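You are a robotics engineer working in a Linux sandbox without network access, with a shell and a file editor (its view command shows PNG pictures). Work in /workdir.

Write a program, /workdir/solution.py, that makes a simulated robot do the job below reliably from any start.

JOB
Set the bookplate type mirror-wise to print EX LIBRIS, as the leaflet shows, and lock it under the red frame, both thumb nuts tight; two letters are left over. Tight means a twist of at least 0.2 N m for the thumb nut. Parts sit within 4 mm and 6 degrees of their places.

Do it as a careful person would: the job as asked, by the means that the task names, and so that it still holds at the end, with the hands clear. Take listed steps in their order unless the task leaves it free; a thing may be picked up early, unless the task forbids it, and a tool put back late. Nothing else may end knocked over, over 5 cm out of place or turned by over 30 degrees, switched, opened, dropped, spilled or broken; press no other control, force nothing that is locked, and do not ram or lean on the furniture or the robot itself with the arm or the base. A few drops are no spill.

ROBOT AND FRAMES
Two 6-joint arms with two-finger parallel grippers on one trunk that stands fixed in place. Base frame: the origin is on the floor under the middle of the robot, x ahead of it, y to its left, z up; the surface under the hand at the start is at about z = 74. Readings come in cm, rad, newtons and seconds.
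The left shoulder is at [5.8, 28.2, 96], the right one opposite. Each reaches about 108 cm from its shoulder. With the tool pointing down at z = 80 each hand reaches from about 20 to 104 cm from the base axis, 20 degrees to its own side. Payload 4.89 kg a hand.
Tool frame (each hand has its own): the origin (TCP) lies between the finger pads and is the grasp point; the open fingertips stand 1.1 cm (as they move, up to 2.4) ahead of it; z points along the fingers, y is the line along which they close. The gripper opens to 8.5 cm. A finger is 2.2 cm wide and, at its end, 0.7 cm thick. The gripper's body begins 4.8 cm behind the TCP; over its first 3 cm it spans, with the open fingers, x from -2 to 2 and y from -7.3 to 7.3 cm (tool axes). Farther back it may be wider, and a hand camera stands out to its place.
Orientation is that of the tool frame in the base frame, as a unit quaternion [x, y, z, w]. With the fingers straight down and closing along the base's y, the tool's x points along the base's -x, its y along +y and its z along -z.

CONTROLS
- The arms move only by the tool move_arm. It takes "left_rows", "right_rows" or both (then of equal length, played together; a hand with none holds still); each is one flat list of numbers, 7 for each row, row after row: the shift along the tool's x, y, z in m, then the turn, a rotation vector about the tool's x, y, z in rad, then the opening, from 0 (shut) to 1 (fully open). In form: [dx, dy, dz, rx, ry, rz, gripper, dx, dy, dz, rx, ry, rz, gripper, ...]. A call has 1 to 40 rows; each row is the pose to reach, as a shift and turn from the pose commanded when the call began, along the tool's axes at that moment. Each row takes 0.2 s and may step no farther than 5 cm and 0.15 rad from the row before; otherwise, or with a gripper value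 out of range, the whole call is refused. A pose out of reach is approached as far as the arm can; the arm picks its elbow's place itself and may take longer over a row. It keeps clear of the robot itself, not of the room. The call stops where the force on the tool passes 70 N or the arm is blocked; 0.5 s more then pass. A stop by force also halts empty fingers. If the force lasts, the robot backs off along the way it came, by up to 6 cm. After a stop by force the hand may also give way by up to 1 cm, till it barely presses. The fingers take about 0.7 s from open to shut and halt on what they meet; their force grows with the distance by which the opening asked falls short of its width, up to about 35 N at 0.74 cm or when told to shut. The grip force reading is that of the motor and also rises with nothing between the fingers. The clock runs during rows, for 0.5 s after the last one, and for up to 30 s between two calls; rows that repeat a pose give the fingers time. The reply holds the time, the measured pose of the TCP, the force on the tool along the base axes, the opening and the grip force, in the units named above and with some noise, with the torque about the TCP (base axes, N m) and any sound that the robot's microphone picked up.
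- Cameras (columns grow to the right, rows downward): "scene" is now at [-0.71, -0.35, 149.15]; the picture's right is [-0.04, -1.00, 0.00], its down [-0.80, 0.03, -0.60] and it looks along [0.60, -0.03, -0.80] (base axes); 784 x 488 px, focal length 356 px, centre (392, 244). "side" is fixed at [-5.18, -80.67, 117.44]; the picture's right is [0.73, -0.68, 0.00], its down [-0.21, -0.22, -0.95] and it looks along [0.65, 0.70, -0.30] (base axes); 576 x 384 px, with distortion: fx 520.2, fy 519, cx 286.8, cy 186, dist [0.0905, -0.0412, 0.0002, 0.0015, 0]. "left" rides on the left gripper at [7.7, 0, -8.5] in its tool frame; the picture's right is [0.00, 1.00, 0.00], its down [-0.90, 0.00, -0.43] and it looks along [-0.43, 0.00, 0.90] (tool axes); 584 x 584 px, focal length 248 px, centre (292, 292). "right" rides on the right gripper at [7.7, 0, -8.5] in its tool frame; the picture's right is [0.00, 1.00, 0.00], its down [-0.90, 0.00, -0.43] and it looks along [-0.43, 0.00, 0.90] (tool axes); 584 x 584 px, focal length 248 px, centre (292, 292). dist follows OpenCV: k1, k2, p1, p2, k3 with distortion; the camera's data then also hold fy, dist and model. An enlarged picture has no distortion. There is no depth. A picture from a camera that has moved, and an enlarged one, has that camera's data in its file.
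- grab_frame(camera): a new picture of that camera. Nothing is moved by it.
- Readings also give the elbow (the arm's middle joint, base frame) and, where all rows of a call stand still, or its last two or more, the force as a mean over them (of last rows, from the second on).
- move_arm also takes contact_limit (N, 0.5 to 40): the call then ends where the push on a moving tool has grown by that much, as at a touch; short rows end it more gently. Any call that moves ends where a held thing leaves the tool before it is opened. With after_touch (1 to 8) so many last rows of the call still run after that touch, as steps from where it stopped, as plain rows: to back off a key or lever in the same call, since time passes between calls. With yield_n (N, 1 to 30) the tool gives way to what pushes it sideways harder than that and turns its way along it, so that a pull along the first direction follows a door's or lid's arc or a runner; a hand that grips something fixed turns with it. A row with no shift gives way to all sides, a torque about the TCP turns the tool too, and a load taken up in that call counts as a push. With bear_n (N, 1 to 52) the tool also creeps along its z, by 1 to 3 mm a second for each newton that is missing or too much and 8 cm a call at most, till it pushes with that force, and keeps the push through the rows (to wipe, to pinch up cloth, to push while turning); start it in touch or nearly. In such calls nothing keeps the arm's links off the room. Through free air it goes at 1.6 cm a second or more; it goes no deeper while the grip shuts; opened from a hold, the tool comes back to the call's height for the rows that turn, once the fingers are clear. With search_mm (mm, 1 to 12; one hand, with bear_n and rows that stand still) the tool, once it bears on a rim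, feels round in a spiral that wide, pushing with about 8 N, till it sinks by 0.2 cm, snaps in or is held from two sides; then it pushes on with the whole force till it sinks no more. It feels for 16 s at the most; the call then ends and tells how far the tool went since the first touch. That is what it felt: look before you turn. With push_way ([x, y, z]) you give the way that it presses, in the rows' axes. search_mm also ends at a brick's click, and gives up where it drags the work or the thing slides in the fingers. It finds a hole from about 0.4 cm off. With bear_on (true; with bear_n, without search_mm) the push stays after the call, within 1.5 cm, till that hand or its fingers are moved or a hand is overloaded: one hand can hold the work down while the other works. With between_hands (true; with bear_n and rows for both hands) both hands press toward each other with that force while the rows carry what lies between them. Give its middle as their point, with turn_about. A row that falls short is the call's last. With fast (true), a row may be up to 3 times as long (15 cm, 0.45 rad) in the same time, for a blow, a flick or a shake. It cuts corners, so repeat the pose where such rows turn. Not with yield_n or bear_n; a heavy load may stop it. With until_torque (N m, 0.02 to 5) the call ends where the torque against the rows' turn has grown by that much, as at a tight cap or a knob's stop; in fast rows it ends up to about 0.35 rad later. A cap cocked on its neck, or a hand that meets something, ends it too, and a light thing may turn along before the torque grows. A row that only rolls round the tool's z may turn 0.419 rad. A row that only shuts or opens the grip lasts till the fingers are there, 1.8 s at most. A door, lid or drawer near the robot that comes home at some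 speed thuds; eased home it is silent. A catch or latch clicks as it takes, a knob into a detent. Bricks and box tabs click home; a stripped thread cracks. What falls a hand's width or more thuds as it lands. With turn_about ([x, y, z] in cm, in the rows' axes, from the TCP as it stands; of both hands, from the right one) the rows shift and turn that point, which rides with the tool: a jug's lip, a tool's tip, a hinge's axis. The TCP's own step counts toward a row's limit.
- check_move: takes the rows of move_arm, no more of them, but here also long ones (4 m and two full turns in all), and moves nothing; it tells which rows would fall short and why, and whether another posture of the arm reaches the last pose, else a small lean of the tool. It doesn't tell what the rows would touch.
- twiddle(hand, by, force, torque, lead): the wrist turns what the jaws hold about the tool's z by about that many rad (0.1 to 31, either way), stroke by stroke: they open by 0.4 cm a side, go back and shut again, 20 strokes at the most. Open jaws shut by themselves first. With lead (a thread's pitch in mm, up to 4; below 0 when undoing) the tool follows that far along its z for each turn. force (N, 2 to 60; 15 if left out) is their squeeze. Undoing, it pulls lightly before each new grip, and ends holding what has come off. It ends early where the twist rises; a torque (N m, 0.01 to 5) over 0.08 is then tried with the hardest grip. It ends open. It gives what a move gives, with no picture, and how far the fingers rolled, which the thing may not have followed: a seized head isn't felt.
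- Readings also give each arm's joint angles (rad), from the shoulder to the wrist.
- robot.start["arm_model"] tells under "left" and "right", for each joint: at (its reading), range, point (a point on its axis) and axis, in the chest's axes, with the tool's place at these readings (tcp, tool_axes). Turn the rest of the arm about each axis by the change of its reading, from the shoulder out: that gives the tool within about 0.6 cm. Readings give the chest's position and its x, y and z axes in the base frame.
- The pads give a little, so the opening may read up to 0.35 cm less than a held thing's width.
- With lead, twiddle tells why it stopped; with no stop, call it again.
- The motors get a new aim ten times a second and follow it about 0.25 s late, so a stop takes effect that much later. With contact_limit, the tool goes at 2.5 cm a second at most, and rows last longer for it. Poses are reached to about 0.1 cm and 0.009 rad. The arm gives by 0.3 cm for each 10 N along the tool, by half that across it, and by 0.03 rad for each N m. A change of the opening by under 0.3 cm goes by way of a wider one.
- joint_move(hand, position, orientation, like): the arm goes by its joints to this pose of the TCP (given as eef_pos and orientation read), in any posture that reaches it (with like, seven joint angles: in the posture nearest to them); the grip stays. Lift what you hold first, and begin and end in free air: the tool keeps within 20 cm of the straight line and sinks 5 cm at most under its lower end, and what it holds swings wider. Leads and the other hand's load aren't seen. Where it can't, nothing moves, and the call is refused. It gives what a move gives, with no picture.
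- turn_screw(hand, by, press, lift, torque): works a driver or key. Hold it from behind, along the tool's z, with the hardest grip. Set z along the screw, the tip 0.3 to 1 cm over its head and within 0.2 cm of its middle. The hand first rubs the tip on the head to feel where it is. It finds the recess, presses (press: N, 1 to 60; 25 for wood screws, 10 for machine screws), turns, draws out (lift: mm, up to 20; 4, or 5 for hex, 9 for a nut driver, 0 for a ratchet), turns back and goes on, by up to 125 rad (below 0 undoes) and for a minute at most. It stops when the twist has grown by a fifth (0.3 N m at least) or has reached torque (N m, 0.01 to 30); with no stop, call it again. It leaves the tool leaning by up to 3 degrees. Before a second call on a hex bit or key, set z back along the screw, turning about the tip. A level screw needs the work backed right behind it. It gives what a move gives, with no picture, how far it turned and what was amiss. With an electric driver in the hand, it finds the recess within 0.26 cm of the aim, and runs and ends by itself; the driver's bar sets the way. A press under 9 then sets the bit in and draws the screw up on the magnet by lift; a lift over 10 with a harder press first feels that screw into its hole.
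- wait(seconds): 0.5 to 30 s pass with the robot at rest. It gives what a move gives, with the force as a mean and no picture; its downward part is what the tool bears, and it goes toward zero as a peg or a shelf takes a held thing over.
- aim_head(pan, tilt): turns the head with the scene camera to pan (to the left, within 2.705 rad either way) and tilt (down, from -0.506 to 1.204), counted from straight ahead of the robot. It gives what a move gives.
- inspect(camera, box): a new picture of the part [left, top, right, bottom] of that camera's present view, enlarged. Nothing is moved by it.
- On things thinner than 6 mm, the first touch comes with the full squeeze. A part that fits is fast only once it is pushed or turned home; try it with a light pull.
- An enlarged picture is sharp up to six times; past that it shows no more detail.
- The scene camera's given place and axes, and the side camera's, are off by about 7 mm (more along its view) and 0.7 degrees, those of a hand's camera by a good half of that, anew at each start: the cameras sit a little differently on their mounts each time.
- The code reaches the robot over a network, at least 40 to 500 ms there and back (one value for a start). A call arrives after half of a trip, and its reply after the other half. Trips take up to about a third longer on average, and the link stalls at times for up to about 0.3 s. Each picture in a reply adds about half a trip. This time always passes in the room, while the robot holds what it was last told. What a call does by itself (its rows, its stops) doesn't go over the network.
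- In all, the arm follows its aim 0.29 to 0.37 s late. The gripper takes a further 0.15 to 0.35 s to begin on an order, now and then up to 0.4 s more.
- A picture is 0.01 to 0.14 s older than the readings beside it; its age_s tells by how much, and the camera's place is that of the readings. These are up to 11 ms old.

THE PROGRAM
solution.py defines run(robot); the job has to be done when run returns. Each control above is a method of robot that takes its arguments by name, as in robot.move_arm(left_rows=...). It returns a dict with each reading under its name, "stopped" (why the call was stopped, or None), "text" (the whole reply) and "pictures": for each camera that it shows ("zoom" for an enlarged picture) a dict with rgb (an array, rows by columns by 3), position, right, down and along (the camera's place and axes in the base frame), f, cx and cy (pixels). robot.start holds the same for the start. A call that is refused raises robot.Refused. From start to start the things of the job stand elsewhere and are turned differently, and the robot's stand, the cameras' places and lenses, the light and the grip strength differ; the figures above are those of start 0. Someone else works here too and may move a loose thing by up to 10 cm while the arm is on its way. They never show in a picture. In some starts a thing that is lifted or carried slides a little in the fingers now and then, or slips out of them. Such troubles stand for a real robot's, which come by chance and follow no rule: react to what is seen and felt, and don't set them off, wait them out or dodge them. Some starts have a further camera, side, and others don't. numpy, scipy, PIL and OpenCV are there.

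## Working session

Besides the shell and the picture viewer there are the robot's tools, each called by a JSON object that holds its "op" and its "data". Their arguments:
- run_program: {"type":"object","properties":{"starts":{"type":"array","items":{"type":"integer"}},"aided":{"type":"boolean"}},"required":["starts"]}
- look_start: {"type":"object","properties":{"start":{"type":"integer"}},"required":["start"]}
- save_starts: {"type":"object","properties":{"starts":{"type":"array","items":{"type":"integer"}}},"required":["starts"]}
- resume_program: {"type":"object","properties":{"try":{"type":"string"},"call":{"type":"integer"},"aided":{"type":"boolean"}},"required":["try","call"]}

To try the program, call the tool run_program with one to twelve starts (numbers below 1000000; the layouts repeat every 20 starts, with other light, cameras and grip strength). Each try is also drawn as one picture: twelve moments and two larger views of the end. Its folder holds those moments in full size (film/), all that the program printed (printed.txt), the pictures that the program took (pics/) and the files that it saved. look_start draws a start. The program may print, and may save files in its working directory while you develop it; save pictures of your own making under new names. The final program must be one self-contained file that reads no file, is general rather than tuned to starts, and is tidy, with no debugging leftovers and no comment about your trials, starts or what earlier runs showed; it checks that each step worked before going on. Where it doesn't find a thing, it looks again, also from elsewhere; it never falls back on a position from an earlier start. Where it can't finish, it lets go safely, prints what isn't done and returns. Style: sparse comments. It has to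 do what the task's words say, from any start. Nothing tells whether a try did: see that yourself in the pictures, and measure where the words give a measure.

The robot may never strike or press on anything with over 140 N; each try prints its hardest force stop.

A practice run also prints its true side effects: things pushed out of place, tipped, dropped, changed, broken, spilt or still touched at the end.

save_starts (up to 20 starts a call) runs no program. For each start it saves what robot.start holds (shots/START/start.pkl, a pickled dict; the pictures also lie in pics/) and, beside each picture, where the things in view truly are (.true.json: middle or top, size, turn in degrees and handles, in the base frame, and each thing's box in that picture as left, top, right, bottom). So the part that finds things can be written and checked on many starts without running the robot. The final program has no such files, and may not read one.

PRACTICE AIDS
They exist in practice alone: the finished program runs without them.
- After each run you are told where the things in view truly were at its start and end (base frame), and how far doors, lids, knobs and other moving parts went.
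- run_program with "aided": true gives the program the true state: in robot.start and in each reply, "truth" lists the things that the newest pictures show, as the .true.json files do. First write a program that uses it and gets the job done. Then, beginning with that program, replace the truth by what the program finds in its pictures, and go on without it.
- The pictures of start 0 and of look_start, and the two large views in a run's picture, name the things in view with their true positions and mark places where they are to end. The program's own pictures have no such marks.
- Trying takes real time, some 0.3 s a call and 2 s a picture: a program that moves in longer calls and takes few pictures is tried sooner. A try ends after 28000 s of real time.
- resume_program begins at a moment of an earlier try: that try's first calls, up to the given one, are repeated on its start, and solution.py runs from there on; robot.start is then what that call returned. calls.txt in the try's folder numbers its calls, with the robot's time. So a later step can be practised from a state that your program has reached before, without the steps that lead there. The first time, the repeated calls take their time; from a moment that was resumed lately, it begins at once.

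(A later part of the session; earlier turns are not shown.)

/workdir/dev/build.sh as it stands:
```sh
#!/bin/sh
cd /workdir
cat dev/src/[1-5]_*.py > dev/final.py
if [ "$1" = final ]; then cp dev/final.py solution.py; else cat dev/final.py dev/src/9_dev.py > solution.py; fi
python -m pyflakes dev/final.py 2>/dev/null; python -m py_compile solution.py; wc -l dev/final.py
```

```bash
cd /workdir; cat dev/src/3_hand.py dev/src/4_plan.py
```

```text
# ---------------------------------------------------------------- the hand's body

EYE = np.array([7.69, 0, -8.5])
EYE_AXES = np.array([(0, 1, 0), (-0.903, 0, -0.429), (-0.429, 0, 0.903)])
EYE_PIXELS, EYE_FOCUS = 584, 248
FULL_OPENING = 8.5


def fingertip(opening):
    """How far the fingertips stand ahead of the TCP."""
    return -3.28 + np.sqrt(5.7 ** 2 - (opening / 2 - 0.6) ** 2)


def finger_balls(opening):
    """Balls (x, y, z, radius) in the tool frame that cover both fingers."""
    y, z = opening / 2, fingertip(opening)
    balls = [(x, y + dy, z, 0) for x in (-1.1, 0, 1.1) for dy in (0, 0.7)]
    balls += [(x, y + 0.35, z - dz, 0.35) for x in (-0.75, 0, 0.75) for dz in (0.4, 1, 1.6, 2.2, 2.8, 3.4)]
    balls += [(x, y + 0.85, z - dz, 0.55) for x in (-0.4, 0.4) for dz in (1.3, 2, 2.7, 3.4)]
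    balls += [(x, y + dy, z - dz, r) for x in (-0.55, 0.55)
              for dy, dz, r in ((1.1, 4.3, 0.9), (2.4, 4.9, 0.9), (3.2, 6.3, 1.0), (3.9, 8.2, 1.1))]
    balls += [(x, 0.7 * y + 0.9, -3.6, 0.9) for x in (-1.1, 1.1)]
    balls = np.array(balls, float)
    return np.r_[balls, balls * (1, -1, 1, 1)]


BODY_BALLS = np.array([(0, y, -6.9, 2.1) for y in (-3.6, -1.2, 1.2, 3.6)]
                      + [(0, 0, z, 4.4) for z in (-11.5, -15, -19)] + [(0, 0, -24, 5.6)]
                      + [(-4.6, y, z, 2.2) for y in (-1, 1) for z in (-10, -12)], float)
EYE_BALLS = np.array([(8.6, y, -10, 2.4) for y in (-0.7, 0.7)], float)


@functools.cache
def hand_balls(opening):
    """The hand with a safety margin round it."""
    return np.r_[finger_balls(opening) + (0, 0, 0, 0.1), np.r_[BODY_BALLS, EYE_BALLS] + (0, 0, 0, 0.8)]


def hidden_by_hand(rays, opening):
    """Which rays from the hand's camera, in tool axes, meet the hand itself."""
    balls = np.r_[finger_balls(opening), BODY_BALLS]
    centres = balls[:, :3] - EYE
    along = rays / norm(rays, axis=-1, keepdims=True) @ centres.T
    return ((along > 0) & ((centres ** 2).sum(1) - along ** 2 < (balls[:, 3] + 0.25) ** 2)).any(-1)


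def hand_view(camera, picture, tool, opening):
    mount = mount_of(picture)
    mount[:3, 3] = carry(tool, EYE)
    view = view_of(camera, picture, mount)
    rows, columns = view.seen.shape
    pixels = np.dstack([*np.meshgrid(np.linspace(0, columns, 146), np.linspace(0, rows, 146)), np.ones((146, 146))])
    rays = pixels @ (tool[:3, :3].T @ view.T[:3, :3] @ inv(view.K)).T
    view.seen = 1 - cv2.resize(hidden_by_hand(rays, opening).astype(np.float32), (columns, rows))
    return view


class Arm:
    """One arm with its readings, and the thing that it holds (load) in its place in the tool frame (hold)."""

    def __init__(self, robot, name):
        self.robot, self.name, self.side = robot, name, 1 if name == "left" else -1
        self.camera, self.opening = Camera(), FULL_OPENING
        self.load = self.hold = self.held_width = None
        self.home = shifted(DOWN, (42, 56 * self.side, 112))
        self.read(robot.start)

    def read(self, reply):
        self.T = pose(reply[self.name + "_eef_pos"], Rotation.from_quat(reply[self.name + "_orientation"]).as_rotvec())
        self.width = reply[self.name + "_grip_width"]
        if self.load:
            self.load.T = self.T @ self.hold
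            if self.width < self.held_width - 0.8:
                self.load = None
                raise Trouble("a part slipped out of the fingers")

    def wrist(self, position, z):
        """The tool's x at zero roll, the wrist joints, and their place in the arm's plane, from the shoulder."""
        centre = position - 24.2 * z
        d = centre - (6, 42 * self.side, 96)
        azimuth = np.arctan2(d[1], d[0]) + self.side * np.arcsin(13.4 / max(norm(d[:2]), 13.4))
        across = np.array([-np.sin(azimuth), np.cos(azimuth), 0])
        inward = unit(np.cross(across, z))
        joint, d = centre + 10 * inward, d + 10 * inward
        return inward, np.array([joint, joint + 12.7 * self.side * across]), (np.cross(d, across)[2], d[2])

    def roll(self, T):
        inward = self.wrist(T[:3, 3], T[:3, 2])[0]
        return np.arctan2(-inward @ T[:3, 1], inward @ T[:3, 0])

    def posed(self, position, z, roll):
        inward = self.wrist(position, z)[0]
        T = pose(position)
        T[:3, :3] = np.c_[inward, np.cross(z, inward), z]
        return T @ spin(roll)

    def reaches(self, T):
        out, up = self.wrist(T[:3, 3], T[:3, 2])[2]
        return out > 14 and np.hypot(out, up) < 80.5 and abs(self.roll(T)) < 2.9

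    def balls(self, T, opening, loaded=False):
        hand, joints = hand_balls(round(opening, 1)), self.wrist(T[:3, 3], T[:3, 2])[1]
        balls = np.r_[np.c_[carry(T, hand[:, :3]), hand[:, 3]], np.c_[joints, (6.6, 6.6)]]
        if loaded and self.load:
            points = carry(T @ self.hold, self.load.shape.points[::5])
            balls = np.r_[balls, np.c_[points, np.full(len(points), 0.1)]]
        return balls

    def steps(self, A, B):
        """Poses from A to B that are a row apart and keep the wrist within its range."""
        first, last = self.roll(A), self.roll(B)
        count = 1
        while True:
            poses = [self.posed(A[:3, 3] + t * (B[:3, 3] - A[:3, 3]), unit(A[:3, 2] + t * (B[:3, 2] - A[:3, 2])),
                                first + t * (last - first)) for t in np.linspace(0, 1, count + 1)]
            excess = np.max([np.divide(apart(a, b), (3.8, 0.125)) for a, b in zip(poses, poses[1:])])
            if excess <= 1 and count * 0.25 >= abs(last - first):
                return poses[1:]
            count = max(count + 1, int(count * excess))

    def play(self, poses, **options):
        """Moves through the poses; tells whether the move was stopped."""
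        for k in range(0, len(poses), 22):
            steps = [inv(self.T) @ T for T in poses[k:k + 22]]
            rows = [float(n) for step in steps for n in (*step[:3, 3] / 100, *turn_of(step), self.opening / FULL_OPENING)]
            reply = self.robot.move_arm(**{self.name + "_rows": rows}, **options)
            self.read(reply)
            if reply["stopped"]:
                return True
        return False

    def move(self, goal):
        self.play(self.steps(self.T, goal) + [goal])

    def align(self, goal):
        """Takes out what is left of a move's error."""
        for gain in (1, 0.8, 0.6, 0.5):
            if norm((self.T - goal)[:2, 3]) < 0.04 and np.less(apart(self.T, goal), (0.12, 0.004)).all():
                return
            self.play([blend(self.T, goal, gain)] * 2)

    def feel(self, goal, force, step=0.4):
        """Goes straight for the goal till it touches something; returns by how much it fell short."""
        way = goal[:3, 3] - self.T[:3, 3]
        count = int(max(np.divide(apart(self.T, goal), (step, 0.05)))) + 1
        self.play([blend(self.T, goal, (k + 1) / count) for k in range(count)], contact_limit=force)
        return (goal[:3, 3] - self.T[:3, 3]) @ unit(way)

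    def set_fingers(self, opening):
        self.opening = opening
        self.play([self.T] * 2)

    def release(self):
        thing, self.load = self.load, None
        self.set_fingers(min(self.width + 1.1, FULL_OPENING))
        return thing

    def look(self, point=None, radius=None):
        """A view from the hand's camera, enlarged round a point if one is given."""
        if point is not None:
            x, y, z = EYE_AXES @ (carry(inv(self.T), point) - EYE)
            half = np.clip(EYE_FOCUS * radius / max(z, 1), 48, EYE_PIXELS / 2)
            u, v = np.clip(EYE_PIXELS / 2 + EYE_FOCUS * np.array([x, y]) / max(z, 1), half, EYE_PIXELS - half)
            reply = self.robot.inspect(camera=self.name, box=[int(n) for n in (u - half, v - half, u + half, v + half)])
        else:
            reply = self.robot.grab_frame(camera=self.name)
        picture = reply["pictures"][self.name if point is None else "zoom"]
        if self.camera.white is None:
            self.camera.white = table_colour(picture["rgb"])
        return hand_view(self.camera, picture, self.T, self.width)


# ---------------------------------------------------------------- planning

Grip = collections.namedtuple("Grip", "tool width opening thing")


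class Room:
    """What the hand must keep clear of: the table, the things on it and the back of the table."""

    def __init__(self, things, back):
        boxes = [(thing.T @ T, half) for thing in things for T, half in thing.shape.boxes]
        boxes.append(box(back, back + 40, -100, 100, TABLE, TABLE + 24))
        self.frames, self.halves = np.array([inv(T) for T, _ in boxes]), np.array([half for _, half in boxes])

    def distances(self, points):
        local = points @ self.frames[:, :3, :3].transpose(0, 2, 1) + self.frames[:, None, :3, 3]
        return norm(np.maximum(np.abs(local) - self.halves[:, None], 0), axis=2).min(0)

    def admits(self, arm, T, opening, loaded=False, slack=0.0):
        balls = arm.balls(T, opening, loaded)
        return ((balls[:, 2] - balls[:, 3] > TABLE - slack).all() and arm.reaches(T)
                and (self.distances(balls[:, :3]) > np.maximum(balls[:, 3] - slack, 0)).all())

    def opening_for(self, arm, T, width):
        """An opening with which the hand can come in along its fingers and shut on that width, or None."""
        for opening in (width + 1.3, width + 0.8) if self.admits(arm, T, width) else ():
            if all(self.admits(arm, backed(T, distance), opening) for distance in (0, 1.5, APPROACH)):
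                return opening


APPROACH = 3.5


def backed(T, distance):
    return T @ pose((0, 0, -distance))


def lean_of(T):
    return np.arccos(np.clip(-T[2, 2], -1, 1))


def pinch(tips, closing, approach, width):
    """The tool pose that has the fingertips at a point."""
    T = pose(np.subtract(tips, fingertip(width) * approach))
    T[:3, :3] = np.c_[np.cross(closing, approach), closing, approach]
    return T


def symmetries(kind):
    count = 24 if kind == "nut" else 2 if kind == "frame" or kind in SYMMETRIC else 1
    return [spin(2 * PI * k / count) for k in range(count)]


def roll_cost(arm, T):
    return 0.1 * arm.roll(T) ** 2


def setting_grip(arm, thing, goals, room, room_at_goal):
    """A grip from above with which the thing can go straight to one of the goals, and that goal; or None."""
    if thing.kind == "nut":
        width, tips = 2.7, [(0, 0, 0.72)]
    elif thing.kind == "frame":
        width, tips = 5.0, [(x, 0, z) for x in (0, -2, 2) for z in (-0.4, 0.15)]
    else:
        # The fingers are wider than a block and must not touch its neighbour in the line.
        width, tips = 2.6, [(WIDTH[thing.kind] / 2 - 1.32, 0, 0.95)]
    options = []
    for turn, (rank, point), sign in itertools.product(symmetries(thing.kind), enumerate(tips), (1, -1)):
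        G = pinch(point, np.array([0, sign, 0]), -UP, width)
        T = thing.T @ turn @ G
        for goal in goals if lean_of(T) < 0.7 else ():
            cost = rank + roll_cost(arm, T) + roll_cost(arm, goal @ G) + 0.02 * abs(arm.roll(T) - arm.roll(arm.T))
            options.append((cost, T, thing.T @ turn, goal, G))
    for _, T, turned, goal, G in sorted(options, key=lambda option: option[0]):
        opening = room.opening_for(arm, T, width)
        if opening and all(room_at_goal.admits(arm, backed(goal @ G, d), width + 1.1) for d in (0, 5)):
            return Grip(T, width, opening, turned), goal


def stances(kind):
    """The ways in which a thing can be put down, with what each costs; upright is the one wanted."""
    lying = [] if kind == "frame" else [ON_SIDE, inv(ON_SIDE), ON_END, inv(ON_END)]
    return [(0, np.eye(4))] + [(4, face) for face in lying] + [(8, DOWN)]


def landing(arm, kind, hold, width, face, spots, room):
    """A tool pose that puts a held thing down on that face at one of the spots, or None."""
    for spot in spots:
        poses = [resting(kind, spin(a) @ face, spot, TABLE).T @ inv(hold) for a in np.arange(0, 2 * PI, PI / 8)]
        hand = hand_balls(round(width, 1))
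        if lean_of(poses[0]) > 1.05 or (carry(poses[0], hand[:, :3])[:, 2] - hand[:, 3]).min() < TABLE:
            return None
        for T in sorted(poses, key=lambda T: roll_cost(arm, T) + 0.05 * abs(arm.roll(T) - arm.roll(arm.T))):
            if room.opening_for(arm, T, width):
                return T


def turning_grip(arm, thing, spots, room):
    """A grip with which the thing can be put down in the clear, upright if that can be done in one go; or None."""
    if thing.kind == "nut":
        sides = [(1, 2.75, (-0.35, 0.35, 0.5, 1.5))]
    elif thing.kind == "frame":
        sides = [(1, 5.0, (-1.1, 1.1, 0, 0.6))]
    else:
        w = WIDTH[thing.kind]
        sides = [(1, 2.6, (-w / 2, w / 2, 0, 1.9)), (0, w, (-1.1, 1.1, 0, 2.7))]
    options = []
    for turn, (axis, width, (u0, u1, z0, z1)) in itertools.product(symmetries(thing.kind)[:12], sides):
        turned, closing = thing.T @ turn, np.eye(3)[axis]
        if abs(turned[2, axis]) > (0.14 if thing.kind == "nut" and thing.tilt > 0.7 else 0.6):
            continue
        face = np.array([u * np.eye(3)[1 - axis] + z * UP for u in np.linspace(u0, u1, 7) for z in np.linspace(z0, z1, 7)])
        steepest = unit(turned[2, axis] * closing - turned[2, :3])
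        for tilt in np.radians([0, -20, 20, -35, 35, -40, 40, -45, 45, -50, 50, -55, 55]):
            approach = carry(pose(turn=tilt * closing), steepest)
            sideways = np.cross(closing, approach)
            for depth, aside in itertools.product((0.9, 0.6, 0.3, 0, -0.3), (0, -0.35, 0.35, -0.7, 0.7)):
                tips = face.mean(0) + depth * approach + aside * sideways
                covered = np.mean(((face - tips) @ approach < 0) & (np.abs((face - tips) @ sideways) < 1.1))
                for sign, (price, stance) in itertools.product((1, -1), stances(thing.kind)) if covered > 0.3 else ():
                    leans = np.arccos(np.clip([-turned[2, :3] @ approach, -stance[2, :3] @ approach], -1, 1))
                    if leans.max() < 1.0:
                        cost = price + (leans ** 2).sum() - 1.5 * covered + 0.1 * abs(aside) + 0.3 * (axis == 0)
                        options.append((cost, turned, tips, sign * closing, approach, width, stance))
    best, limit = None, np.inf
    for cost, turned, tips, closing, approach, width, stance in sorted(options, key=lambda option: option[0]):
        if cost >= limit:
            break
        G = pinch(tips, closing, approach, width)
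        T = turned @ G
        cost += 0.5 * roll_cost(arm, T)
        opening = cost < limit and room.opening_for(arm, T, width)
        if opening and landing(arm, thing.kind, inv(G), width, stance, spots, room) is not None:
            best, limit = Grip(T, width, opening, turned), cost
    return best
```

```bash
cd /workdir; cat dev/src/5_job.py
```

```text
# ---------------------------------------------------------------- the job

CRUISE = TABLE + 6.6
NUT_TORQUE = 0.3


def require(thing, name):
    if thing is None:
        raise Trouble(f"{name} was not found")
    return thing


def still_there(thing, view):
    trial = Thing(thing.kind, thing.T)
    fit([trial], [flat(trial, 0.02)], [view], (0.7, 0.4, 0.25))
    return judged(trial, [view]).quality > 0.65


class Workshop:
    """What is known of the things on the table, and how the hands find and move them."""

    def __init__(self, robot):
        self.robot, self.arms, self.scene = robot, [Arm(robot, "left"), Arm(robot, "right")], Camera()
        self.bed = self.frame = self.leaflet = self.board = self.rest = None
        self.front, self.back = WORK_AREA[:2]
        self.loose, self.set_count, self.frame_laid, self.nut_heights = [], 0, False, {}

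    def on_bed(self, kind, x, z):
        return Thing(kind, self.bed.T @ pose((x, 0, z)))

    def slot(self, k):
        """Mirror-wise: the line runs from the right-hand end of the channel to the left."""
        x = CHANNEL_END - sum(WIDTH[letter] for letter in LINE[:k]) - WIDTH[LINE[k]] / 2
        return self.on_bed(LINE[k], x, CHANNEL_FLOOR)

    def parts(self, but=None):
        frame = self.on_bed("frame", 0, BOSS_TOP) if self.frame_laid else self.frame
        nuts = [self.on_bed("nut", x, z) for x, z in self.nut_heights.items()]
        parts = [*self.loose, *map(self.slot, range(self.set_count)), frame, *nuts]
        return [part for part in parts if part and part is not but]

    def room(self, but=None):
        return Room(list(filter(None, [self.bed, self.leaflet, self.board, self.rest])) + self.parts(but), self.back)

    def level_at(self, point):
        """The height of what a thing there would stand on."""
        if np.less(np.abs(carry(inv(self.bed.T), point)[:2]), (CHANNEL_END, 1.0)).all() and not self.frame_laid:
            return TABLE + CHANNEL_FLOOR
        slabs = [(thing.T @ thing.shape.boxes[0][0], thing.shape.boxes[0][1])
                 for thing in (self.board, self.rest, self.bed, self.frame) if thing]
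        return max([TABLE] + [T[2, 3] + half[2] for T, half in slabs if (np.abs(carry(inv(T), point)) < half)[:2].all()])

    # ---- moving about

    def travel(self, arm, goal, opening=None):
        """Up, across and down, with a detour towards the robot if something is in the way."""
        room, opening = self.room(arm.load), arm.width if arm.load else opening or arm.width

        def raised(T, height):
            balls = arm.balls(T, opening, loaded=True)
            return shifted(T, UP * max(height - (balls[:, 2] - balls[:, 3]).min(), 0))

        for detour, height in itertools.product((0, 8, 16, 26), CRUISE + np.array([0, 2.5, 7])):
            first, last = raised(arm.T, height), raised(goal, height)
            corners = [first, shifted(first, (-detour, 0, 0)), shifted(last, (-detour, 0, 0)), last]
            way = [raised(T, height) for A, B in zip(corners, corners[1:]) for T in arm.steps(A, B)]
            if all(room.admits(arm, T, opening, loaded=True, slack=0.3) for T in way[1:]):
                if not arm.load and abs(opening - arm.width) > 0.2:
                    arm.play(arm.steps(arm.T, first))
                    arm.opening = opening
                way = [first, first, *way, last, goal]
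                poses = [T for A, B in zip([arm.T] + way, way) for T in arm.steps(A, B)]
                if arm.play(poses + [goal]) or np.greater(apart(arm.T, goal), (0.6, 0.05)).any():
                    raise Trouble(f"the {arm.name} arm did not get to its place")
                return
        raise Trouble(f"there is no free way for the {arm.name} arm")

    def park(self, arm):
        if apart(arm.T, arm.home)[0] > 2:
            self.travel(arm, arm.home)

    def take_turn(self, arm):
        for other in self.arms:
            if other is not arm:
                self.park(other)
        if not arm.camera.calibrated:
            self.calibrate(arm)
        return arm

    def arm_for(self, point):
        """The arm that best reaches both the point and the bed; the left one for the type, where it can."""
        def stretch(arm, place):
            return np.hypot(*arm.wrist(np.r_[place[:2], CRUISE + 4], -UP)[2])

        arms = self.arms[::-1] if self.set_count == len(LINE) else self.arms
        return self.take_turn(arms[0] if stretch(arms[0], point) < 79 else min(arms, key=lambda a: stretch(a, point)))

    def viewpoint(self, arm, point, roll, height=11):
        """A free pose, rolled about so, from which the hand's camera looks steeply down on the point."""
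        room, above = self.room(arm.load), np.r_[point[:2], TABLE + height]
        options = itertools.product(np.arange(-2.5, 2.6, 0.25), (3, 7, 11, 15, 20))
        for turn, offset in sorted(options, key=lambda option: abs(option[0] - roll) + 0.1 * option[1]):
            T = arm.posed(above, -UP, turn) @ pose((offset - EYE[0], 0, 0))
            if room.admits(arm, T, 6):
                return T
        raise Trouble("there is no free place to look from")

    # ---- looking

    def calibrate(self, arm):
        """Finds how the hand's camera sits on its mount, and the bed's exact place, from several views of the bed."""
        room, views = self.room(), []
        for yaw, tilt, distance, aside in ((0, 0.3, 24, 11), (0, 0.3, 24, -11), (1.3, 0.1, 24, 0), (0, -0.3, 26, 0),
                                           (-1.3, 0.1, 24, 0), (0, 0, 19, 0)):
            sight = pose(-EYE - distance * EYE_AXES[2])
            options = [shifted(spin(yaw * ease) @ pose(turn=(0, tilt - lean, 0)) @ DOWN @ sight,
                               self.bed.centre + (-back, aside, 0))
                       for back in (0, 5, 10) for lean in (0, 0.25) for ease in (1, 0.6)]
            for T in itertools.islice((T for T in options if room.admits(arm, T, 6)), 1):
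                self.travel(arm, T, 5)
                views.append(arm.look().without(self.parts()))
        bed, arm.camera.fix = Thing("bed", self.bed.T), np.eye(4)
        fit([bed], [flat(bed)], views, (3, 2))
        shares = fit([bed], [flat(bed)], views, (1.8, 1.4, 1, 0.6, 0.3, 0.15, 0.1), arm.camera)
        if (shares > 0.6).sum() < 4:
            raise Trouble(f"the {arm.name} camera could not be calibrated on the bed")
        self.bed, arm.camera.calibrated = bed, True

    def scene_views(self):
        """The scene camera's plain view, and a map of the table from enlarged pictures."""
        for arm in self.arms:
            self.park(arm)
        whole = self.robot.grab_frame(camera="scene")["pictures"]["scene"]
        to_pixels, tiles = lens(whole) @ inv(mount_of(whole))[:3], []
        for xs, ys in itertools.product(((23, 61), (57, 100)), ((-62, -15), (-19, 26), (22, 70))):
            u = np.array(list(itertools.product(xs, ys, (TABLE, TABLE + 4), [1]))) @ to_pixels.T
            u = np.clip(u[:, :2] / u[:, 2:], 0, whole["rgb"].shape[1::-1]).astype(int)
            tiles.append(self.robot.inspect(camera="scene", box=u.min(0).tolist() + u.max(0).tolist())["pictures"]["zoom"])
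        table = table_map(self.scene, tiles, 14)
        return view_of(self.scene, whole), table

    def survey(self):
        """Finds everything with the scene camera."""
        whole, view = self.scene_views()
        self.leaflet = require(find_leaflet(whole), "the leaflet")
        view = view.without([self.leaflet])
        if not (self.scene.calibrated and still_there(self.bed, view.without(self.parts()))):
            bed = require(find_flat("bed", view, [TABLE]), "the type bed")
            line = [inv(self.bed.T) @ self.slot(k).T for k in range(self.set_count)]
            self.bed = Thing("bed", max((bed.T, bed.T @ spin(PI)), key=lambda T: sum(
                agreement(Thing("face " + letter, T @ slot), view)[0] for letter, slot in zip(LINE, line))))
        if not self.scene.calibrated:
            rough = self.bed.T
            self.calibrate(self.arms[0])
            self.scene.fix = inv(view.mount) @ self.bed.T @ inv(rough) @ view.T @ inv(view.turn)
            fit([self.bed], [FIXED], [view], (0.6, 0.4, 0.3, 0.2, 0.1, 0.1), self.scene)
            self.scene.calibrated, self.leaflet = True, find_leaflet(whole) or self.leaflet
        self.front, self.back = find_front_edge(view), self.leaflet.T[0, 3] + 14.5
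        if not (self.frame_laid or self.frame and still_there(self.frame, view)):
            self.frame = find_flat("frame", view, TABLE + np.array([0, 0.8, 2, BOSS_TOP, STUD_TOP]))
        bare = view.without(self.parts())
        if not (self.board and still_there(self.board, bare)):
            self.board = find_flat("board", bare, [TABLE])
        if not (self.rest and still_there(self.rest, bare)):
            self.rest = find_flat("rest", bare.without([self.board] if self.board else []), [TABLE])
            if self.rest and self.frame and carry(inv(self.rest.T), self.frame.centre)[1] < 0:
                self.rest.T = self.rest.T @ spin(PI)
        self.loose = [thing for thing in self.loose
                      if still_there(thing, view.cut(thing.centre, 4.5, 14).without(self.parts(thing), thing))]
        self.discover(view)

    def discover(self, view):
        """Adds the blocks and nuts that the view shows and that are not yet known."""
        for colour, middle in ((WOOD, 1.4), (BRASS, 0.8)):
            for pixel in blobs(view.without(self.parts() + [self.leaflet]), colour):
                level = self.level_at(view.ground(pixel, TABLE + middle + 0.8))
                place = view.ground(pixel, level + middle)
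                if self.front < place[0] < self.back - 1.5:
                    thing = recognise(colour, place, level, [view.cut(place, 5, 24).without(self.parts())])
                    if thing.quality > 0.45 and all(norm(thing.centre - part.centre) > 1.2 for part in self.loose):
                        self.loose.append(thing)

    def search(self, name):
        """Looks over the table with the hands for a thing that the scene camera does not show."""
        known, had_frame = len(self.loose), self.frame
        for y, x in itertools.product((40, 15, -10, -35), (self.back - 20, self.front + 18)):
            arm = self.take_turn(self.arms[y < 0])
            self.travel(arm, self.viewpoint(arm, np.array([x, y]), 1.5 * arm.side, height=20), FULL_OPENING)
            view = arm.look()
            self.frame = self.frame or find_flat("frame", view, TABLE + np.array([0, 0.8, 2]))
            self.discover(view)
            if len(self.loose) > known or self.frame is not had_frame:
                return
        raise Trouble(f"{name} was not found")

    def examine(self, arm, thing, views):
        """Takes one more view of a thing and corrects what is known of it and of what lies near; returns the quality."""
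        view = arm.look(thing.centre, thing.shape.radius + 5)
        views.append(view.without(self.parts(thing), thing))
        if thing.kind == "frame":
            fit([thing], [FREE * (1, 1, 1, 0.2, 0.2, 1)], views, (2, 1.5, 1, 0.6, 0.3, 0.15))
        else:
            found = recognise(thing.shape.colours[0], thing.centre, self.level_at(thing.centre), views, thing)
            thing.kind, thing.T, thing.scores = found.kind, found.T, found.scores
            view = view.cut(thing.centre, 8, 20)
            for other in filter(None, [*self.loose, self.board, self.rest]):
                if other is not thing and norm(other.centre - thing.centre) < other.shape.radius + 5:
                    fit([other], [0.1 * flat(other)], [view.without(self.parts(other), other)], (0.6, 0.4, 0.2))
        return min(judged(thing, [view.cut(thing.centre, thing.shape.radius + 1.5, 24)]).quality for view in views)

    def visit(self, thing, goals):
        """Goes to look closely at a thing; returns the arm and its views."""
        arm, views = self.arm_for(thing.centre), []
        plan = self.straight_plan(arm, thing, goals)
        roll, height = arm.roll(plan[0].tool) if plan else 0, 16 if thing.kind == "frame" else 11
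        for turn in (roll, roll - np.copysign(1.5, roll)):
            self.travel(arm, self.viewpoint(arm, thing.centre, turn, height))
            quality = self.examine(arm, thing, views)
            if not 0.3 < quality < 0.78:
                break
        if quality < 0.6:
            self.forget(thing)
        return arm, views

    def forget(self, thing):
        self.loose = [other for other in self.loose if other is not thing]
        raise Trouble("a part is not where it was")

    # ---- handling

    def clear_spots(self, arm, thing):
        """Places on the bare table, near the thing and the bed, where there is room to put it down."""
        room = self.room(thing)
        spots = np.array([(x, y, TABLE + 0.5) for x in np.arange(max(self.front + 10, 38), self.back - 20, 2.5)
                          for y in np.arange(-35, 36, 2.5)])
        space = room.distances(spots) - thing.shape.radius
        cost = (norm(spots - thing.centre, axis=1) + norm(spots - self.bed.centre, axis=1)
                + 8 * np.maximum(10 - space, 0) + 2 * np.maximum(-arm.side * spots[:, 1], 0) + 1000 * (space < 3))
        return [spots[k] for k in np.argsort(cost)[:40:5] if space[k] > 3]

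    def straight_plan(self, arm, thing, goals):
        return setting_grip(arm, thing, goals, self.room(thing), Room([self.leaflet], self.back))

    def pick(self, arm, thing, goals, views):
        """Takes hold of a thing. If it cannot go straight to a goal it is put down handier, and None is returned."""
        for second_look in (True, False):
            grip, goal = self.straight_plan(arm, thing, goals) or (
                turning_grip(arm, thing, self.clear_spots(arm, thing), self.room(thing)), None)
            above = backed(require(grip, "a way to grip a part").tool, APPROACH)
            if np.greater(apart(arm.T, above), (0.4, 0.15)).any() or abs(arm.width - grip.opening) > 0.3:
                self.travel(arm, above, grip.opening)
            kind = thing.kind
            if second_look and self.examine(arm, thing, views) < 0.6:
                self.forget(thing)
            goals = goals if thing.kind == kind else []
        if arm.feel(grip.tool, 6) > 0.3:
            raise Trouble("the fingers met something on their way down")
        arm.align(grip.tool)
        arm.set_fingers(0)
        if not -0.5 < arm.width - grip.width < 0.35:
            arm.release()
            raise Trouble("a grip missed")
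        arm.load, arm.hold, arm.held_width = thing, inv(grip.tool) @ grip.thing, arm.width
        if goal is None:
            self.put_aside(arm)
        return goal

    def regard_load(self, arm):
        """Measures how the held thing sits in the fingers, between which it may slide and turn."""
        load = arm.load
        view = arm.look(load.centre, load.shape.radius + 1).cut(load.centre, 1.5 * load.shape.radius, 36)
        view = view.without(self.parts(load), load)
        closing = np.abs(arm.hold[1, :3]) > 0.7
        freedom = np.r_[np.where(closing, 0.05, 0.5), np.where(closing, 0.3, 0.006)]
        fit([load], [freedom], [view], (0.9, 0.6, 0.4, 0.25, 0.15, 0.1))
        if judged(load, [view]).quality < 0.6:
            raise Trouble("the part in the fingers cannot be made out")
        arm.hold = inv(arm.T) @ load.T

    def put_aside(self, arm):
        """Puts the held thing down on the bare table, upright if the hand can turn it so."""
        thing, room = arm.load, self.room(arm.load)
        spots = self.clear_spots(arm, thing)
        for measure in (True, False):
            options = (landing(arm, thing.kind, arm.hold, arm.width, face, spots, room) for _, face in stances(thing.kind))
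            goal = require(next((T for T in options if T is not None), None), "room to put a part down")
            if apart(arm.T, goal)[0] > 3.5 or apart(arm.T, goal)[1] > 0.3:
                self.travel(arm, shifted(goal, 2.5 * UP))
            if measure:
                with contextlib.suppress(Trouble):
                    self.regard_load(arm)
        if arm.feel(shifted(goal, 0.5 * UP), 4) < 0.2:
            arm.feel(shifted(goal, -0.2 * UP), 3, step=0.1)
        arm.release()
        arm.move(backed(arm.T, APPROACH))


class Job(Workshop):
    """The steps of the leaflet."""

    def __init__(self, robot):
        super().__init__(robot)
        self.tight, self.surveyed = set(), False

    def check_bed(self, arm):
        """Follows the bed, and checks the letters that the hand's camera sees well."""
        view = arm.look()
        bed, bare = Thing("bed", self.bed.T), view.without(self.parts())
        fit([bed], [0.2 * flat(bed)], [bare], (0.8, 0.4, 0.2, 0.12))
        if judged(bed, [bare]).quality < 0.5:
            raise Trouble("the bed is not where it was")
        self.bed = bed
        lettering = view.without([arm.load] if arm.load else [])
        for k in range(self.set_count):
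            slot = self.slot(k)
            face = Thing("face " + slot.kind, slot.T)
            if lettering.shows(carry(face.T, face.shape.corners)).all() and unit(view.T[:3, 3] - face.centre)[2] > 0.7:
                part = lettering.cut(face.centre, 2.2, 24)
                fit([face], [flat(face)], [part], (0.45, 0.3, 0.15))
                if judged(face, [part]).quality < 0.45 or np.greater(apart(face.T, slot.T), (0.28, 0.08)).any():
                    self.unset(k)
        return view

    def unset(self, first):
        """Takes the blocks from this one on for loose again."""
        if not self.frame_laid:
            for block in map(self.slot, range(first + 1, self.set_count)):
                block.scores = {letter: -2.0 * (letter != block.kind) for letter in WIDTH}
                self.loose.append(block)
        self.set_count = first
        raise Trouble(f"letter {first + 1} of the line is not in its place")

    def bring(self, arm, place, aside=0.0):
        """Carries the load over its place, given in the bed's frame; returns the tool pose that puts it there."""
        above = shifted(self.bed.T @ place, UP * (CRUISE - TABLE - place[2, 3]))
        aside *= -np.sign(self.bed.T[0, 1])
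        self.travel(arm, shifted(above, aside * self.bed.T[:3, 1]) @ inv(arm.hold))
        self.regard_load(arm)
        self.check_bed(arm)
        seat = self.bed.T @ place @ inv(arm.hold)
        if not self.room(arm.load).admits(arm, seat, arm.width, slack=0.1):
            raise Trouble("a part has slid too far in the fingers")
        return seat

    def block_for(self, letter):
        """The block that has this letter when each block is given a different one of those that are left."""
        blocks, letters = [thing for thing in self.loose if thing.kind != "nut"], LINE[self.set_count:] + SPARE
        table = np.reshape([block.scores[x] + block.quality for block in blocks for x in letters], (-1, len(letters)))
        chosen = [blocks[i] for i, j in zip(*linear_sum_assignment(table, maximize=True)) if letters[j] == letter]
        return min(chosen, key=lambda block: (block.kind != letter, block.tilt > 0.5, block.centre[1]), default=None)

    def strays(self):
        """Loose things that lie on the bed, from the free end of the channel on."""
        places = [(carry(inv(self.bed.T), thing.centre), thing) for thing in self.loose]
        return [thing for (x, y, _), thing in sorted(places, key=lambda p: p[0][0]) if abs(x) < 12 and abs(y) < 3.8]

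    def clear_bed(self):
        thing = self.strays()[0]
        arm, views = self.visit(thing, [])
        if thing in self.strays():
            self.pick(arm, thing, [], views)

    def set_block(self):
        slot = self.slot(self.set_count)
        block = self.block_for(slot.kind)
        if block:
            arm, views = self.visit(block, [slot.T])
            if self.block_for(slot.kind) is not block:
                return
        if not block or block.tilt < 0.6 and block.scores[slot.kind] < -0.5:
            return self.search(f"the block {slot.kind}")
        if self.pick(arm, block, [slot.T] if block.kind == slot.kind else [], views) is None:
            return
        if not any(self.insert(arm, inv(self.bed.T) @ self.slot(self.set_count).T) for _ in range(3)):
            raise Trouble(f"the block {slot.kind} does not go into the channel")
        self.loose.remove(arm.release())
        self.set_count += 1
        self.travel(arm, shifted(arm.T, 6 * UP))
        self.check_bed(arm)

    def insert(self, arm, place):
        """Lowers the held block into the channel and slides it home; the last one is slid home first."""
        seat = self.bring(arm, place)
        along, depth = self.bed.T[:3, 0], BED_TOP - CHANNEL_FLOOR + 0.25
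        mouth = shifted(seat, depth * UP - 0.45 * along)
        arm.move(shifted(mouth, 3 * UP))
        if arm.feel(mouth, 6) > 0.3:
            return False
        arm.align(mouth)

        def slide_home(force):
            return arm.feel(shifted(arm.T, along * (0.3 + along @ (seat - arm.T)[:3, 3])), force, step=0.05) < 0.5

        if self.set_count == len(LINE) - 1 and not (slide_home(5) or slide_home(8)):
            return False
        if arm.feel(shifted(arm.T, UP * (0.03 + (seat - arm.T)[2, 3])), 14, step=0.12) > 0.3:
            return False
        return self.set_count == len(LINE) - 1 or slide_home(4) or slide_home(8)

    def lower_onto_stud(self, arm, place, aside=0.0):
        seat = self.bring(arm, place, aside)
        mouth = shifted(seat, UP * (STUD_TOP + 0.3 - place[2, 3]))
        arm.move(shifted(mouth, UP))
        if arm.feel(mouth, 6) > 0.3:
            return False
        arm.align(mouth)
        if arm.feel(shifted(seat, -0.2 * UP), 8, step=0.15) > 0.42:
            arm.play([arm.T] * 2, bear_n=8, search_mm=3)
            arm.feel(shifted(arm.T, UP * ((seat - arm.T)[2, 3] - 0.2)), 8, step=0.15)
        return (arm.T - seat)[2, 3] < 0.25

    def lay_frame(self):
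        if not self.frame:
            return self.search("the frame")
        goals = [self.on_bed("frame", 0, BOSS_TOP).T]
        arm, views = self.visit(self.frame, goals)
        if self.pick(arm, self.frame, goals, views) is None:
            return
        if not any(self.lower_onto_stud(arm, pose((0, 0, BOSS_TOP)), aside=5) for _ in range(3)):
            raise Trouble("the frame does not go onto the studs")
        arm.release()
        self.travel(arm, shifted(arm.T, 8 * UP))
        self.check_frame(self.check_bed(arm))
        self.frame_laid = True

    def check_frame(self, view):
        seat, frame = self.on_bed("frame", 0, BOSS_TOP), self.on_bed("frame", 0, BOSS_TOP)
        view = view.without([part for part in self.parts() if part.kind != "frame"])
        fit([frame], [FREE], [view], (0.8, 0.4, 0.2, 0.12))
        if judged(frame, [view]).quality < 0.6 or np.greater(apart(frame.T, seat.T), (0.35, 0.035)).any():
            raise Trouble("the frame does not sit on its bosses")

    def start_nut(self):
        x = next(x for x in (STUD, -STUD) if x not in self.nut_heights)
        nuts = [thing for thing in self.loose if thing.kind == "nut"]
        if not nuts:
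            return self.search("a thumb nut")
        nut = min(nuts, key=lambda nut: norm(nut.centre - self.bed.centre))
        goals = [self.on_bed("nut", x, THREAD_START).T @ spin(a) for a in np.arange(0, 2 * PI, PI / 6)]
        arm, views = self.visit(nut, goals)
        goal = self.pick(arm, nut, goals, views)
        if goal is None:
            return
        place = pose((x, 0, THREAD_START), (0, 0, heading(inv(self.bed.T) @ goal)))
        if not any(self.lower_onto_stud(arm, place) for _ in range(3)):
            raise Trouble("a thumb nut does not go onto its stud")
        self.loose.remove(arm.release())
        self.nut_heights[x] = THREAD_START

    def tighten_nut(self):
        x = next(x for x in self.nut_heights if x not in self.tight)
        nut = self.on_bed("nut", x, self.nut_heights[x])
        arm = self.arm_for(nut.centre)
        position = nut.T[:3, 3] + UP * (0.72 + fingertip(2.7))
        if norm(arm.T[:3, 3] - position) > 1:
            self.travel(arm, arm.posed(position + APPROACH * UP, -UP, 0), 3.8)
            if arm.feel(arm.posed(position, -UP, 0), 6) > 0.3:
                raise Trouble("the fingers met something at a thumb nut")
        arm.align(arm.posed(position, -UP, arm.roll(arm.T)))
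        for _ in range(6):
            reply = self.robot.twiddle(hand=arm.name, by=31, torque=NUT_TORQUE, lead=1)
            arm.read(reply)
            arm.opening = arm.width
            if reply["stopped"]:
                break
        self.nut_heights[x] = FRAME_TOP
        self.travel(arm, shifted(arm.T, 5 * UP))
        view = self.check_bed(arm)
        nut = self.on_bed("nut", x, FRAME_TOP)
        part = view.cut(nut.centre, 3.5, 24)
        fit([nut], [np.r_[0.03, 0.03, 1, FIXED[3:]]], [part], (0.8, 0.5, 0.3, 0.15))
        self.nut_heights[x] = nut.bottom - TABLE
        if judged(nut, [part]).quality < 0.45:
            del self.nut_heights[x]
            raise Trouble("a thumb nut is not on its stud")
        if "torque" not in (reply["stopped"] or "") or self.nut_heights[x] > FRAME_TOP + 0.25:
            raise Trouble("a thumb nut is not down and tight")
        self.check_frame(view)
        self.tight.add(x)

    def step(self):
        holding = [arm for arm in self.arms if arm.load]
        if holding:
            self.put_aside(holding[0])
        elif not self.surveyed:
            self.survey()
            self.surveyed = True
        elif self.strays() and not self.frame_laid:
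            self.clear_bed()
        elif self.set_count < len(LINE):
            self.set_block()
        elif not self.frame_laid:
            self.lay_frame()
        elif len(self.tight) < len(self.nut_heights):
            self.tighten_nut()
        else:
            self.start_nut()

    def left_to_do(self):
        items = ((self.set_count < len(LINE), f"letters {LINE[self.set_count:]} are not set"),
                 (not self.frame_laid, "the frame is not on"),
                 (len(self.tight) < 2, f"{2 - len(self.tight)} thumb nut(s) not tight"))
        return [text for open_item, text in items if open_item]

    def withdraw(self):
        for arm in self.arms:
            with contextlib.suppress(Trouble, self.robot.Refused):
                if arm.load:
                    self.put_aside(arm)
            with contextlib.suppress(Trouble, self.robot.Refused):
                if arm.load:
                    arm.feel(shifted(arm.T, UP * (TABLE - arm.load.bottom)), 4)
                    arm.release()
            with contextlib.suppress(Trouble, self.robot.Refused):
                self.park(arm)


def run(robot):
    job, troubles = Job(robot), 0
    for _ in range(70):
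        if not job.left_to_do() or troubles > 12 or job.frame_laid and job.set_count < len(LINE):
            break
        try:
            job.step()
        except (Trouble, robot.Refused) as trouble:
            print(f"Looking again: {trouble}")
            job.surveyed, troubles = False, troubles + 1
    job.withdraw()
    print("Not done: " + "; ".join(job.left_to_do()) if job.left_to_do() else "The forme is set and locked.")
```

```bash
cd /workdir; cat dev/src/9_dev.py; dev/build.sh
```

```text
# ---- dev only
import pickle as _pickle, time as _time, traceback as _tb
np.set_printoptions(suppress=True, precision=2, linewidth=200)
_LOG = open("dev.txt", "w"); _REC = []; _ST = {"t": 0, "depth": 0, "job": None, "truth": None, "pic": 0}
def note(*a):
    _LOG.write("%4.0f %s%s\n" % (_ST["t"], " " * _ST["depth"], " ".join(str(x) for x in a))); _LOG.flush()
def _d(x):
    if isinstance(x, Thing): return "%s@%s tilt%.0f yaw%.1f q%.2f" % (x.kind, x.centre, np.degrees(x.tilt), np.degrees(heading(x.T)), x.quality)
    if isinstance(x, Arm): return x.name[0]
    if isinstance(x, np.ndarray) and x.shape == (4, 4): return "T%s" % x[:3, 3]
    if isinstance(x, (float, np.floating)): return "%.2f" % x
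    if isinstance(x, (bool, np.bool_, int, str)): return str(x)
    return ""
class _Proxy:
    def __init__(s, r): s._r = r; s.start = r.start; s.Refused = r.Refused; s.n = 0
    def __getattr__(s, name):
        def call(**k):
            s.n += 1
            try: r = getattr(s._r, name)(**k)
            except s.Refused as e: note("REFUSED", name, e); raise
            _ST["t"] = r.get("t", _ST["t"]); _ST["last"] = r; _ST["n"] = s.n
            if r.get("truth"): _ST["truth"] = r["truth"]
            rec = {x: r[x] for x in r if x not in ("pictures",)}
            rec["pictures"] = {c: {**p, "rgb": cv2.imencode(".png", p["rgb"])[1]} for c, p in (r.get("pictures") or {}).items()}
            _REC.append((name, k, rec))
            if name == "twiddle" or "search_mm" in k: note(name, r["stopped"], r.get("fingers rolled"), [r[h + "_eef_pos"] for h in ("right",)], r["right_joint angles"][-1], r["text"][-250:].replace("\n", "|") if "search_mm" in k else "")
            elif r.get("stopped") and "contact_limit" not in k: note("STOP", name, r["stopped"])
            return r
        return call
def _trace(cls, name, after=None, before=False):
    f = getattr(cls, name)
    def g(self, *a, **k):
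        if before: note(">", name, "#%d" % _ST.get("n", 0), *[_d(x) for x in a])
        _ST["depth"] += 1
        try: r = f(self, *a, **k)
        except Trouble as e:
            if name == "step": note("TROUBLE", e)
            raise
        finally: _ST["depth"] -= 1
        if after: after(self, r, *a)
        return r
    setattr(cls, name, g)
def _err(t):
    T = [x for x in _ST["truth"] or [] if any(w in x["name"] for w in (("bed",) if t.kind == "bed" else ("locking",) if t.kind == "frame" else ("block", "nut")))]
    if not T: return ""
    x = min(T, key=lambda x: norm(np.array(x["centre"]) - t.centre))
    return "| true %s err%s tilt%s yaw%s" % (x["name"].replace("letter ", "")[:6], t.centre - x["centre"], x["tilt"], x["yaw"])
_trace(Job, "step")
for _n in ("survey", "search", "set_block", "lay_frame", "start_nut", "tighten_nut", "clear_bed", "put_aside", "pick"): _trace(Job, _n, before=True)
_trace(Job, "survey", lambda s, r: note("found", " ".join("%s(%d,%d,%d|%.2f)" % (t.kind, *t.centre[:2], np.degrees(t.tilt), t.quality) for t in [s.bed, s.frame, s.board, s.rest, *s.loose] if t), "front", s.front, "back %.1f" % s.back))
_trace(Job, "calibrate", lambda s, r, arm: note("cal", arm.name, arm.camera.fix[:3, 3], turn_of(arm.camera.fix) * 57.3, _d(s.bed), _err(s.bed)))
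_trace(Job, "examine", lambda s, r, arm, t, v: note("exam%d" % len(v), "#%d" % _ST["n"], "%.2f" % r, _d(t), _err(t)))
def _hold(s, r, arm):
    D = inv(_ST["hold"]) @ arm.hold; note("hold", "#%d" % _ST["n"], D[:3, 3], turn_of(D) * 57.3, "w", arm.width, "q%.2f" % arm.load.quality, _err(arm.load))
_trace(Job, "regard_load", _hold)
_f = Job.regard_load
def _rl(s, arm): _ST["hold"] = arm.hold; return _f(s, arm)
Job.regard_load = _rl
_judged = judged
def judged(thing, views):
    r = _judged(thing, views); job = _ST["job"]
    if _ST.get("chk") is not None and thing.kind.startswith("face"):
        D = min((inv(job.slot(k).T) @ thing.T for k in range(job.set_count)), key=lambda D: norm(D[:3, 3]))
        _ST["chk"].append("%s%+.2f%+.2f%+.0f|%.2f" % (thing.kind[-1], D[0, 3], D[1, 3], heading(D) * 57.3, r.quality))
    elif _ST.get("chk") is not None:
        D = inv(job.bed.T) @ thing.T; _ST["chk"].append("%s%s%s|%.2f" % (thing.kind, D[:3, 3], turn_of(D) * 57.3, r.quality))
    return r
def _checked(name):
    f = getattr(Job, name)
    def g(s, *a):
        _ST["chk"] = []
        try: return f(s, *a)
        finally: note(name, "#%d" % _ST["n"], *_ST["chk"]); _ST["chk"] = None
    setattr(Job, name, g)
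_checked("check_bed"); _checked("check_frame")
_trace(Job, "tighten_nut", lambda s, r: note("nuts", s.nut_heights))
_trace(Arm, "feel", lambda s, r, goal, force, *a: note("feel%d" % force, "short %.2f" % r, (s.T - goal)[:3, 3], "F", _ST["last"][s.name + "_force"], "stop" if _ST["last"]["stopped"] else ""))
_trace(Arm, "align", lambda s, r, goal: note("align", (s.T - goal)[:3, 3], "%.2f" % (57.3 * apart(s.T, goal)[1])))
_init = Job.__init__
def _i(s, r): _init(s, r); _ST["job"] = s
Job.__init__ = _i
_run = run
def run(robot):
    t0 = _time.time()
    try: _run(_Proxy(robot))
    except Exception: note(_tb.format_exc()); print(_tb.format_exc()[-600:])
    finally:
        _pickle.dump(({k: v for k, v in robot.start.items()}, _REC), open("rec.pkl", "wb")); print("t", _ST["t"], "real", round(_time.time() - t0))
1475 dev/final.py
```

View /workdir/start0/pics/000_scene.png

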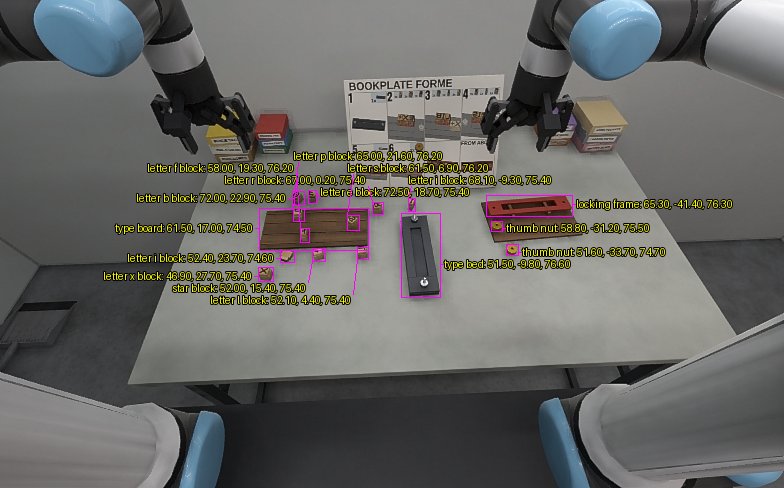

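```bash
cd /workdir; export OMP_NUM_THREADS=1 OPENBLAS_NUM_THREADS=1; (for s in 1 4 5 7 12 18 19; do timeout 600 python dev/fake.py $s > /tmp/fake_$s.out 2>&1; done) > /dev/null 2>&1 &
echo started
```

```text
started
```

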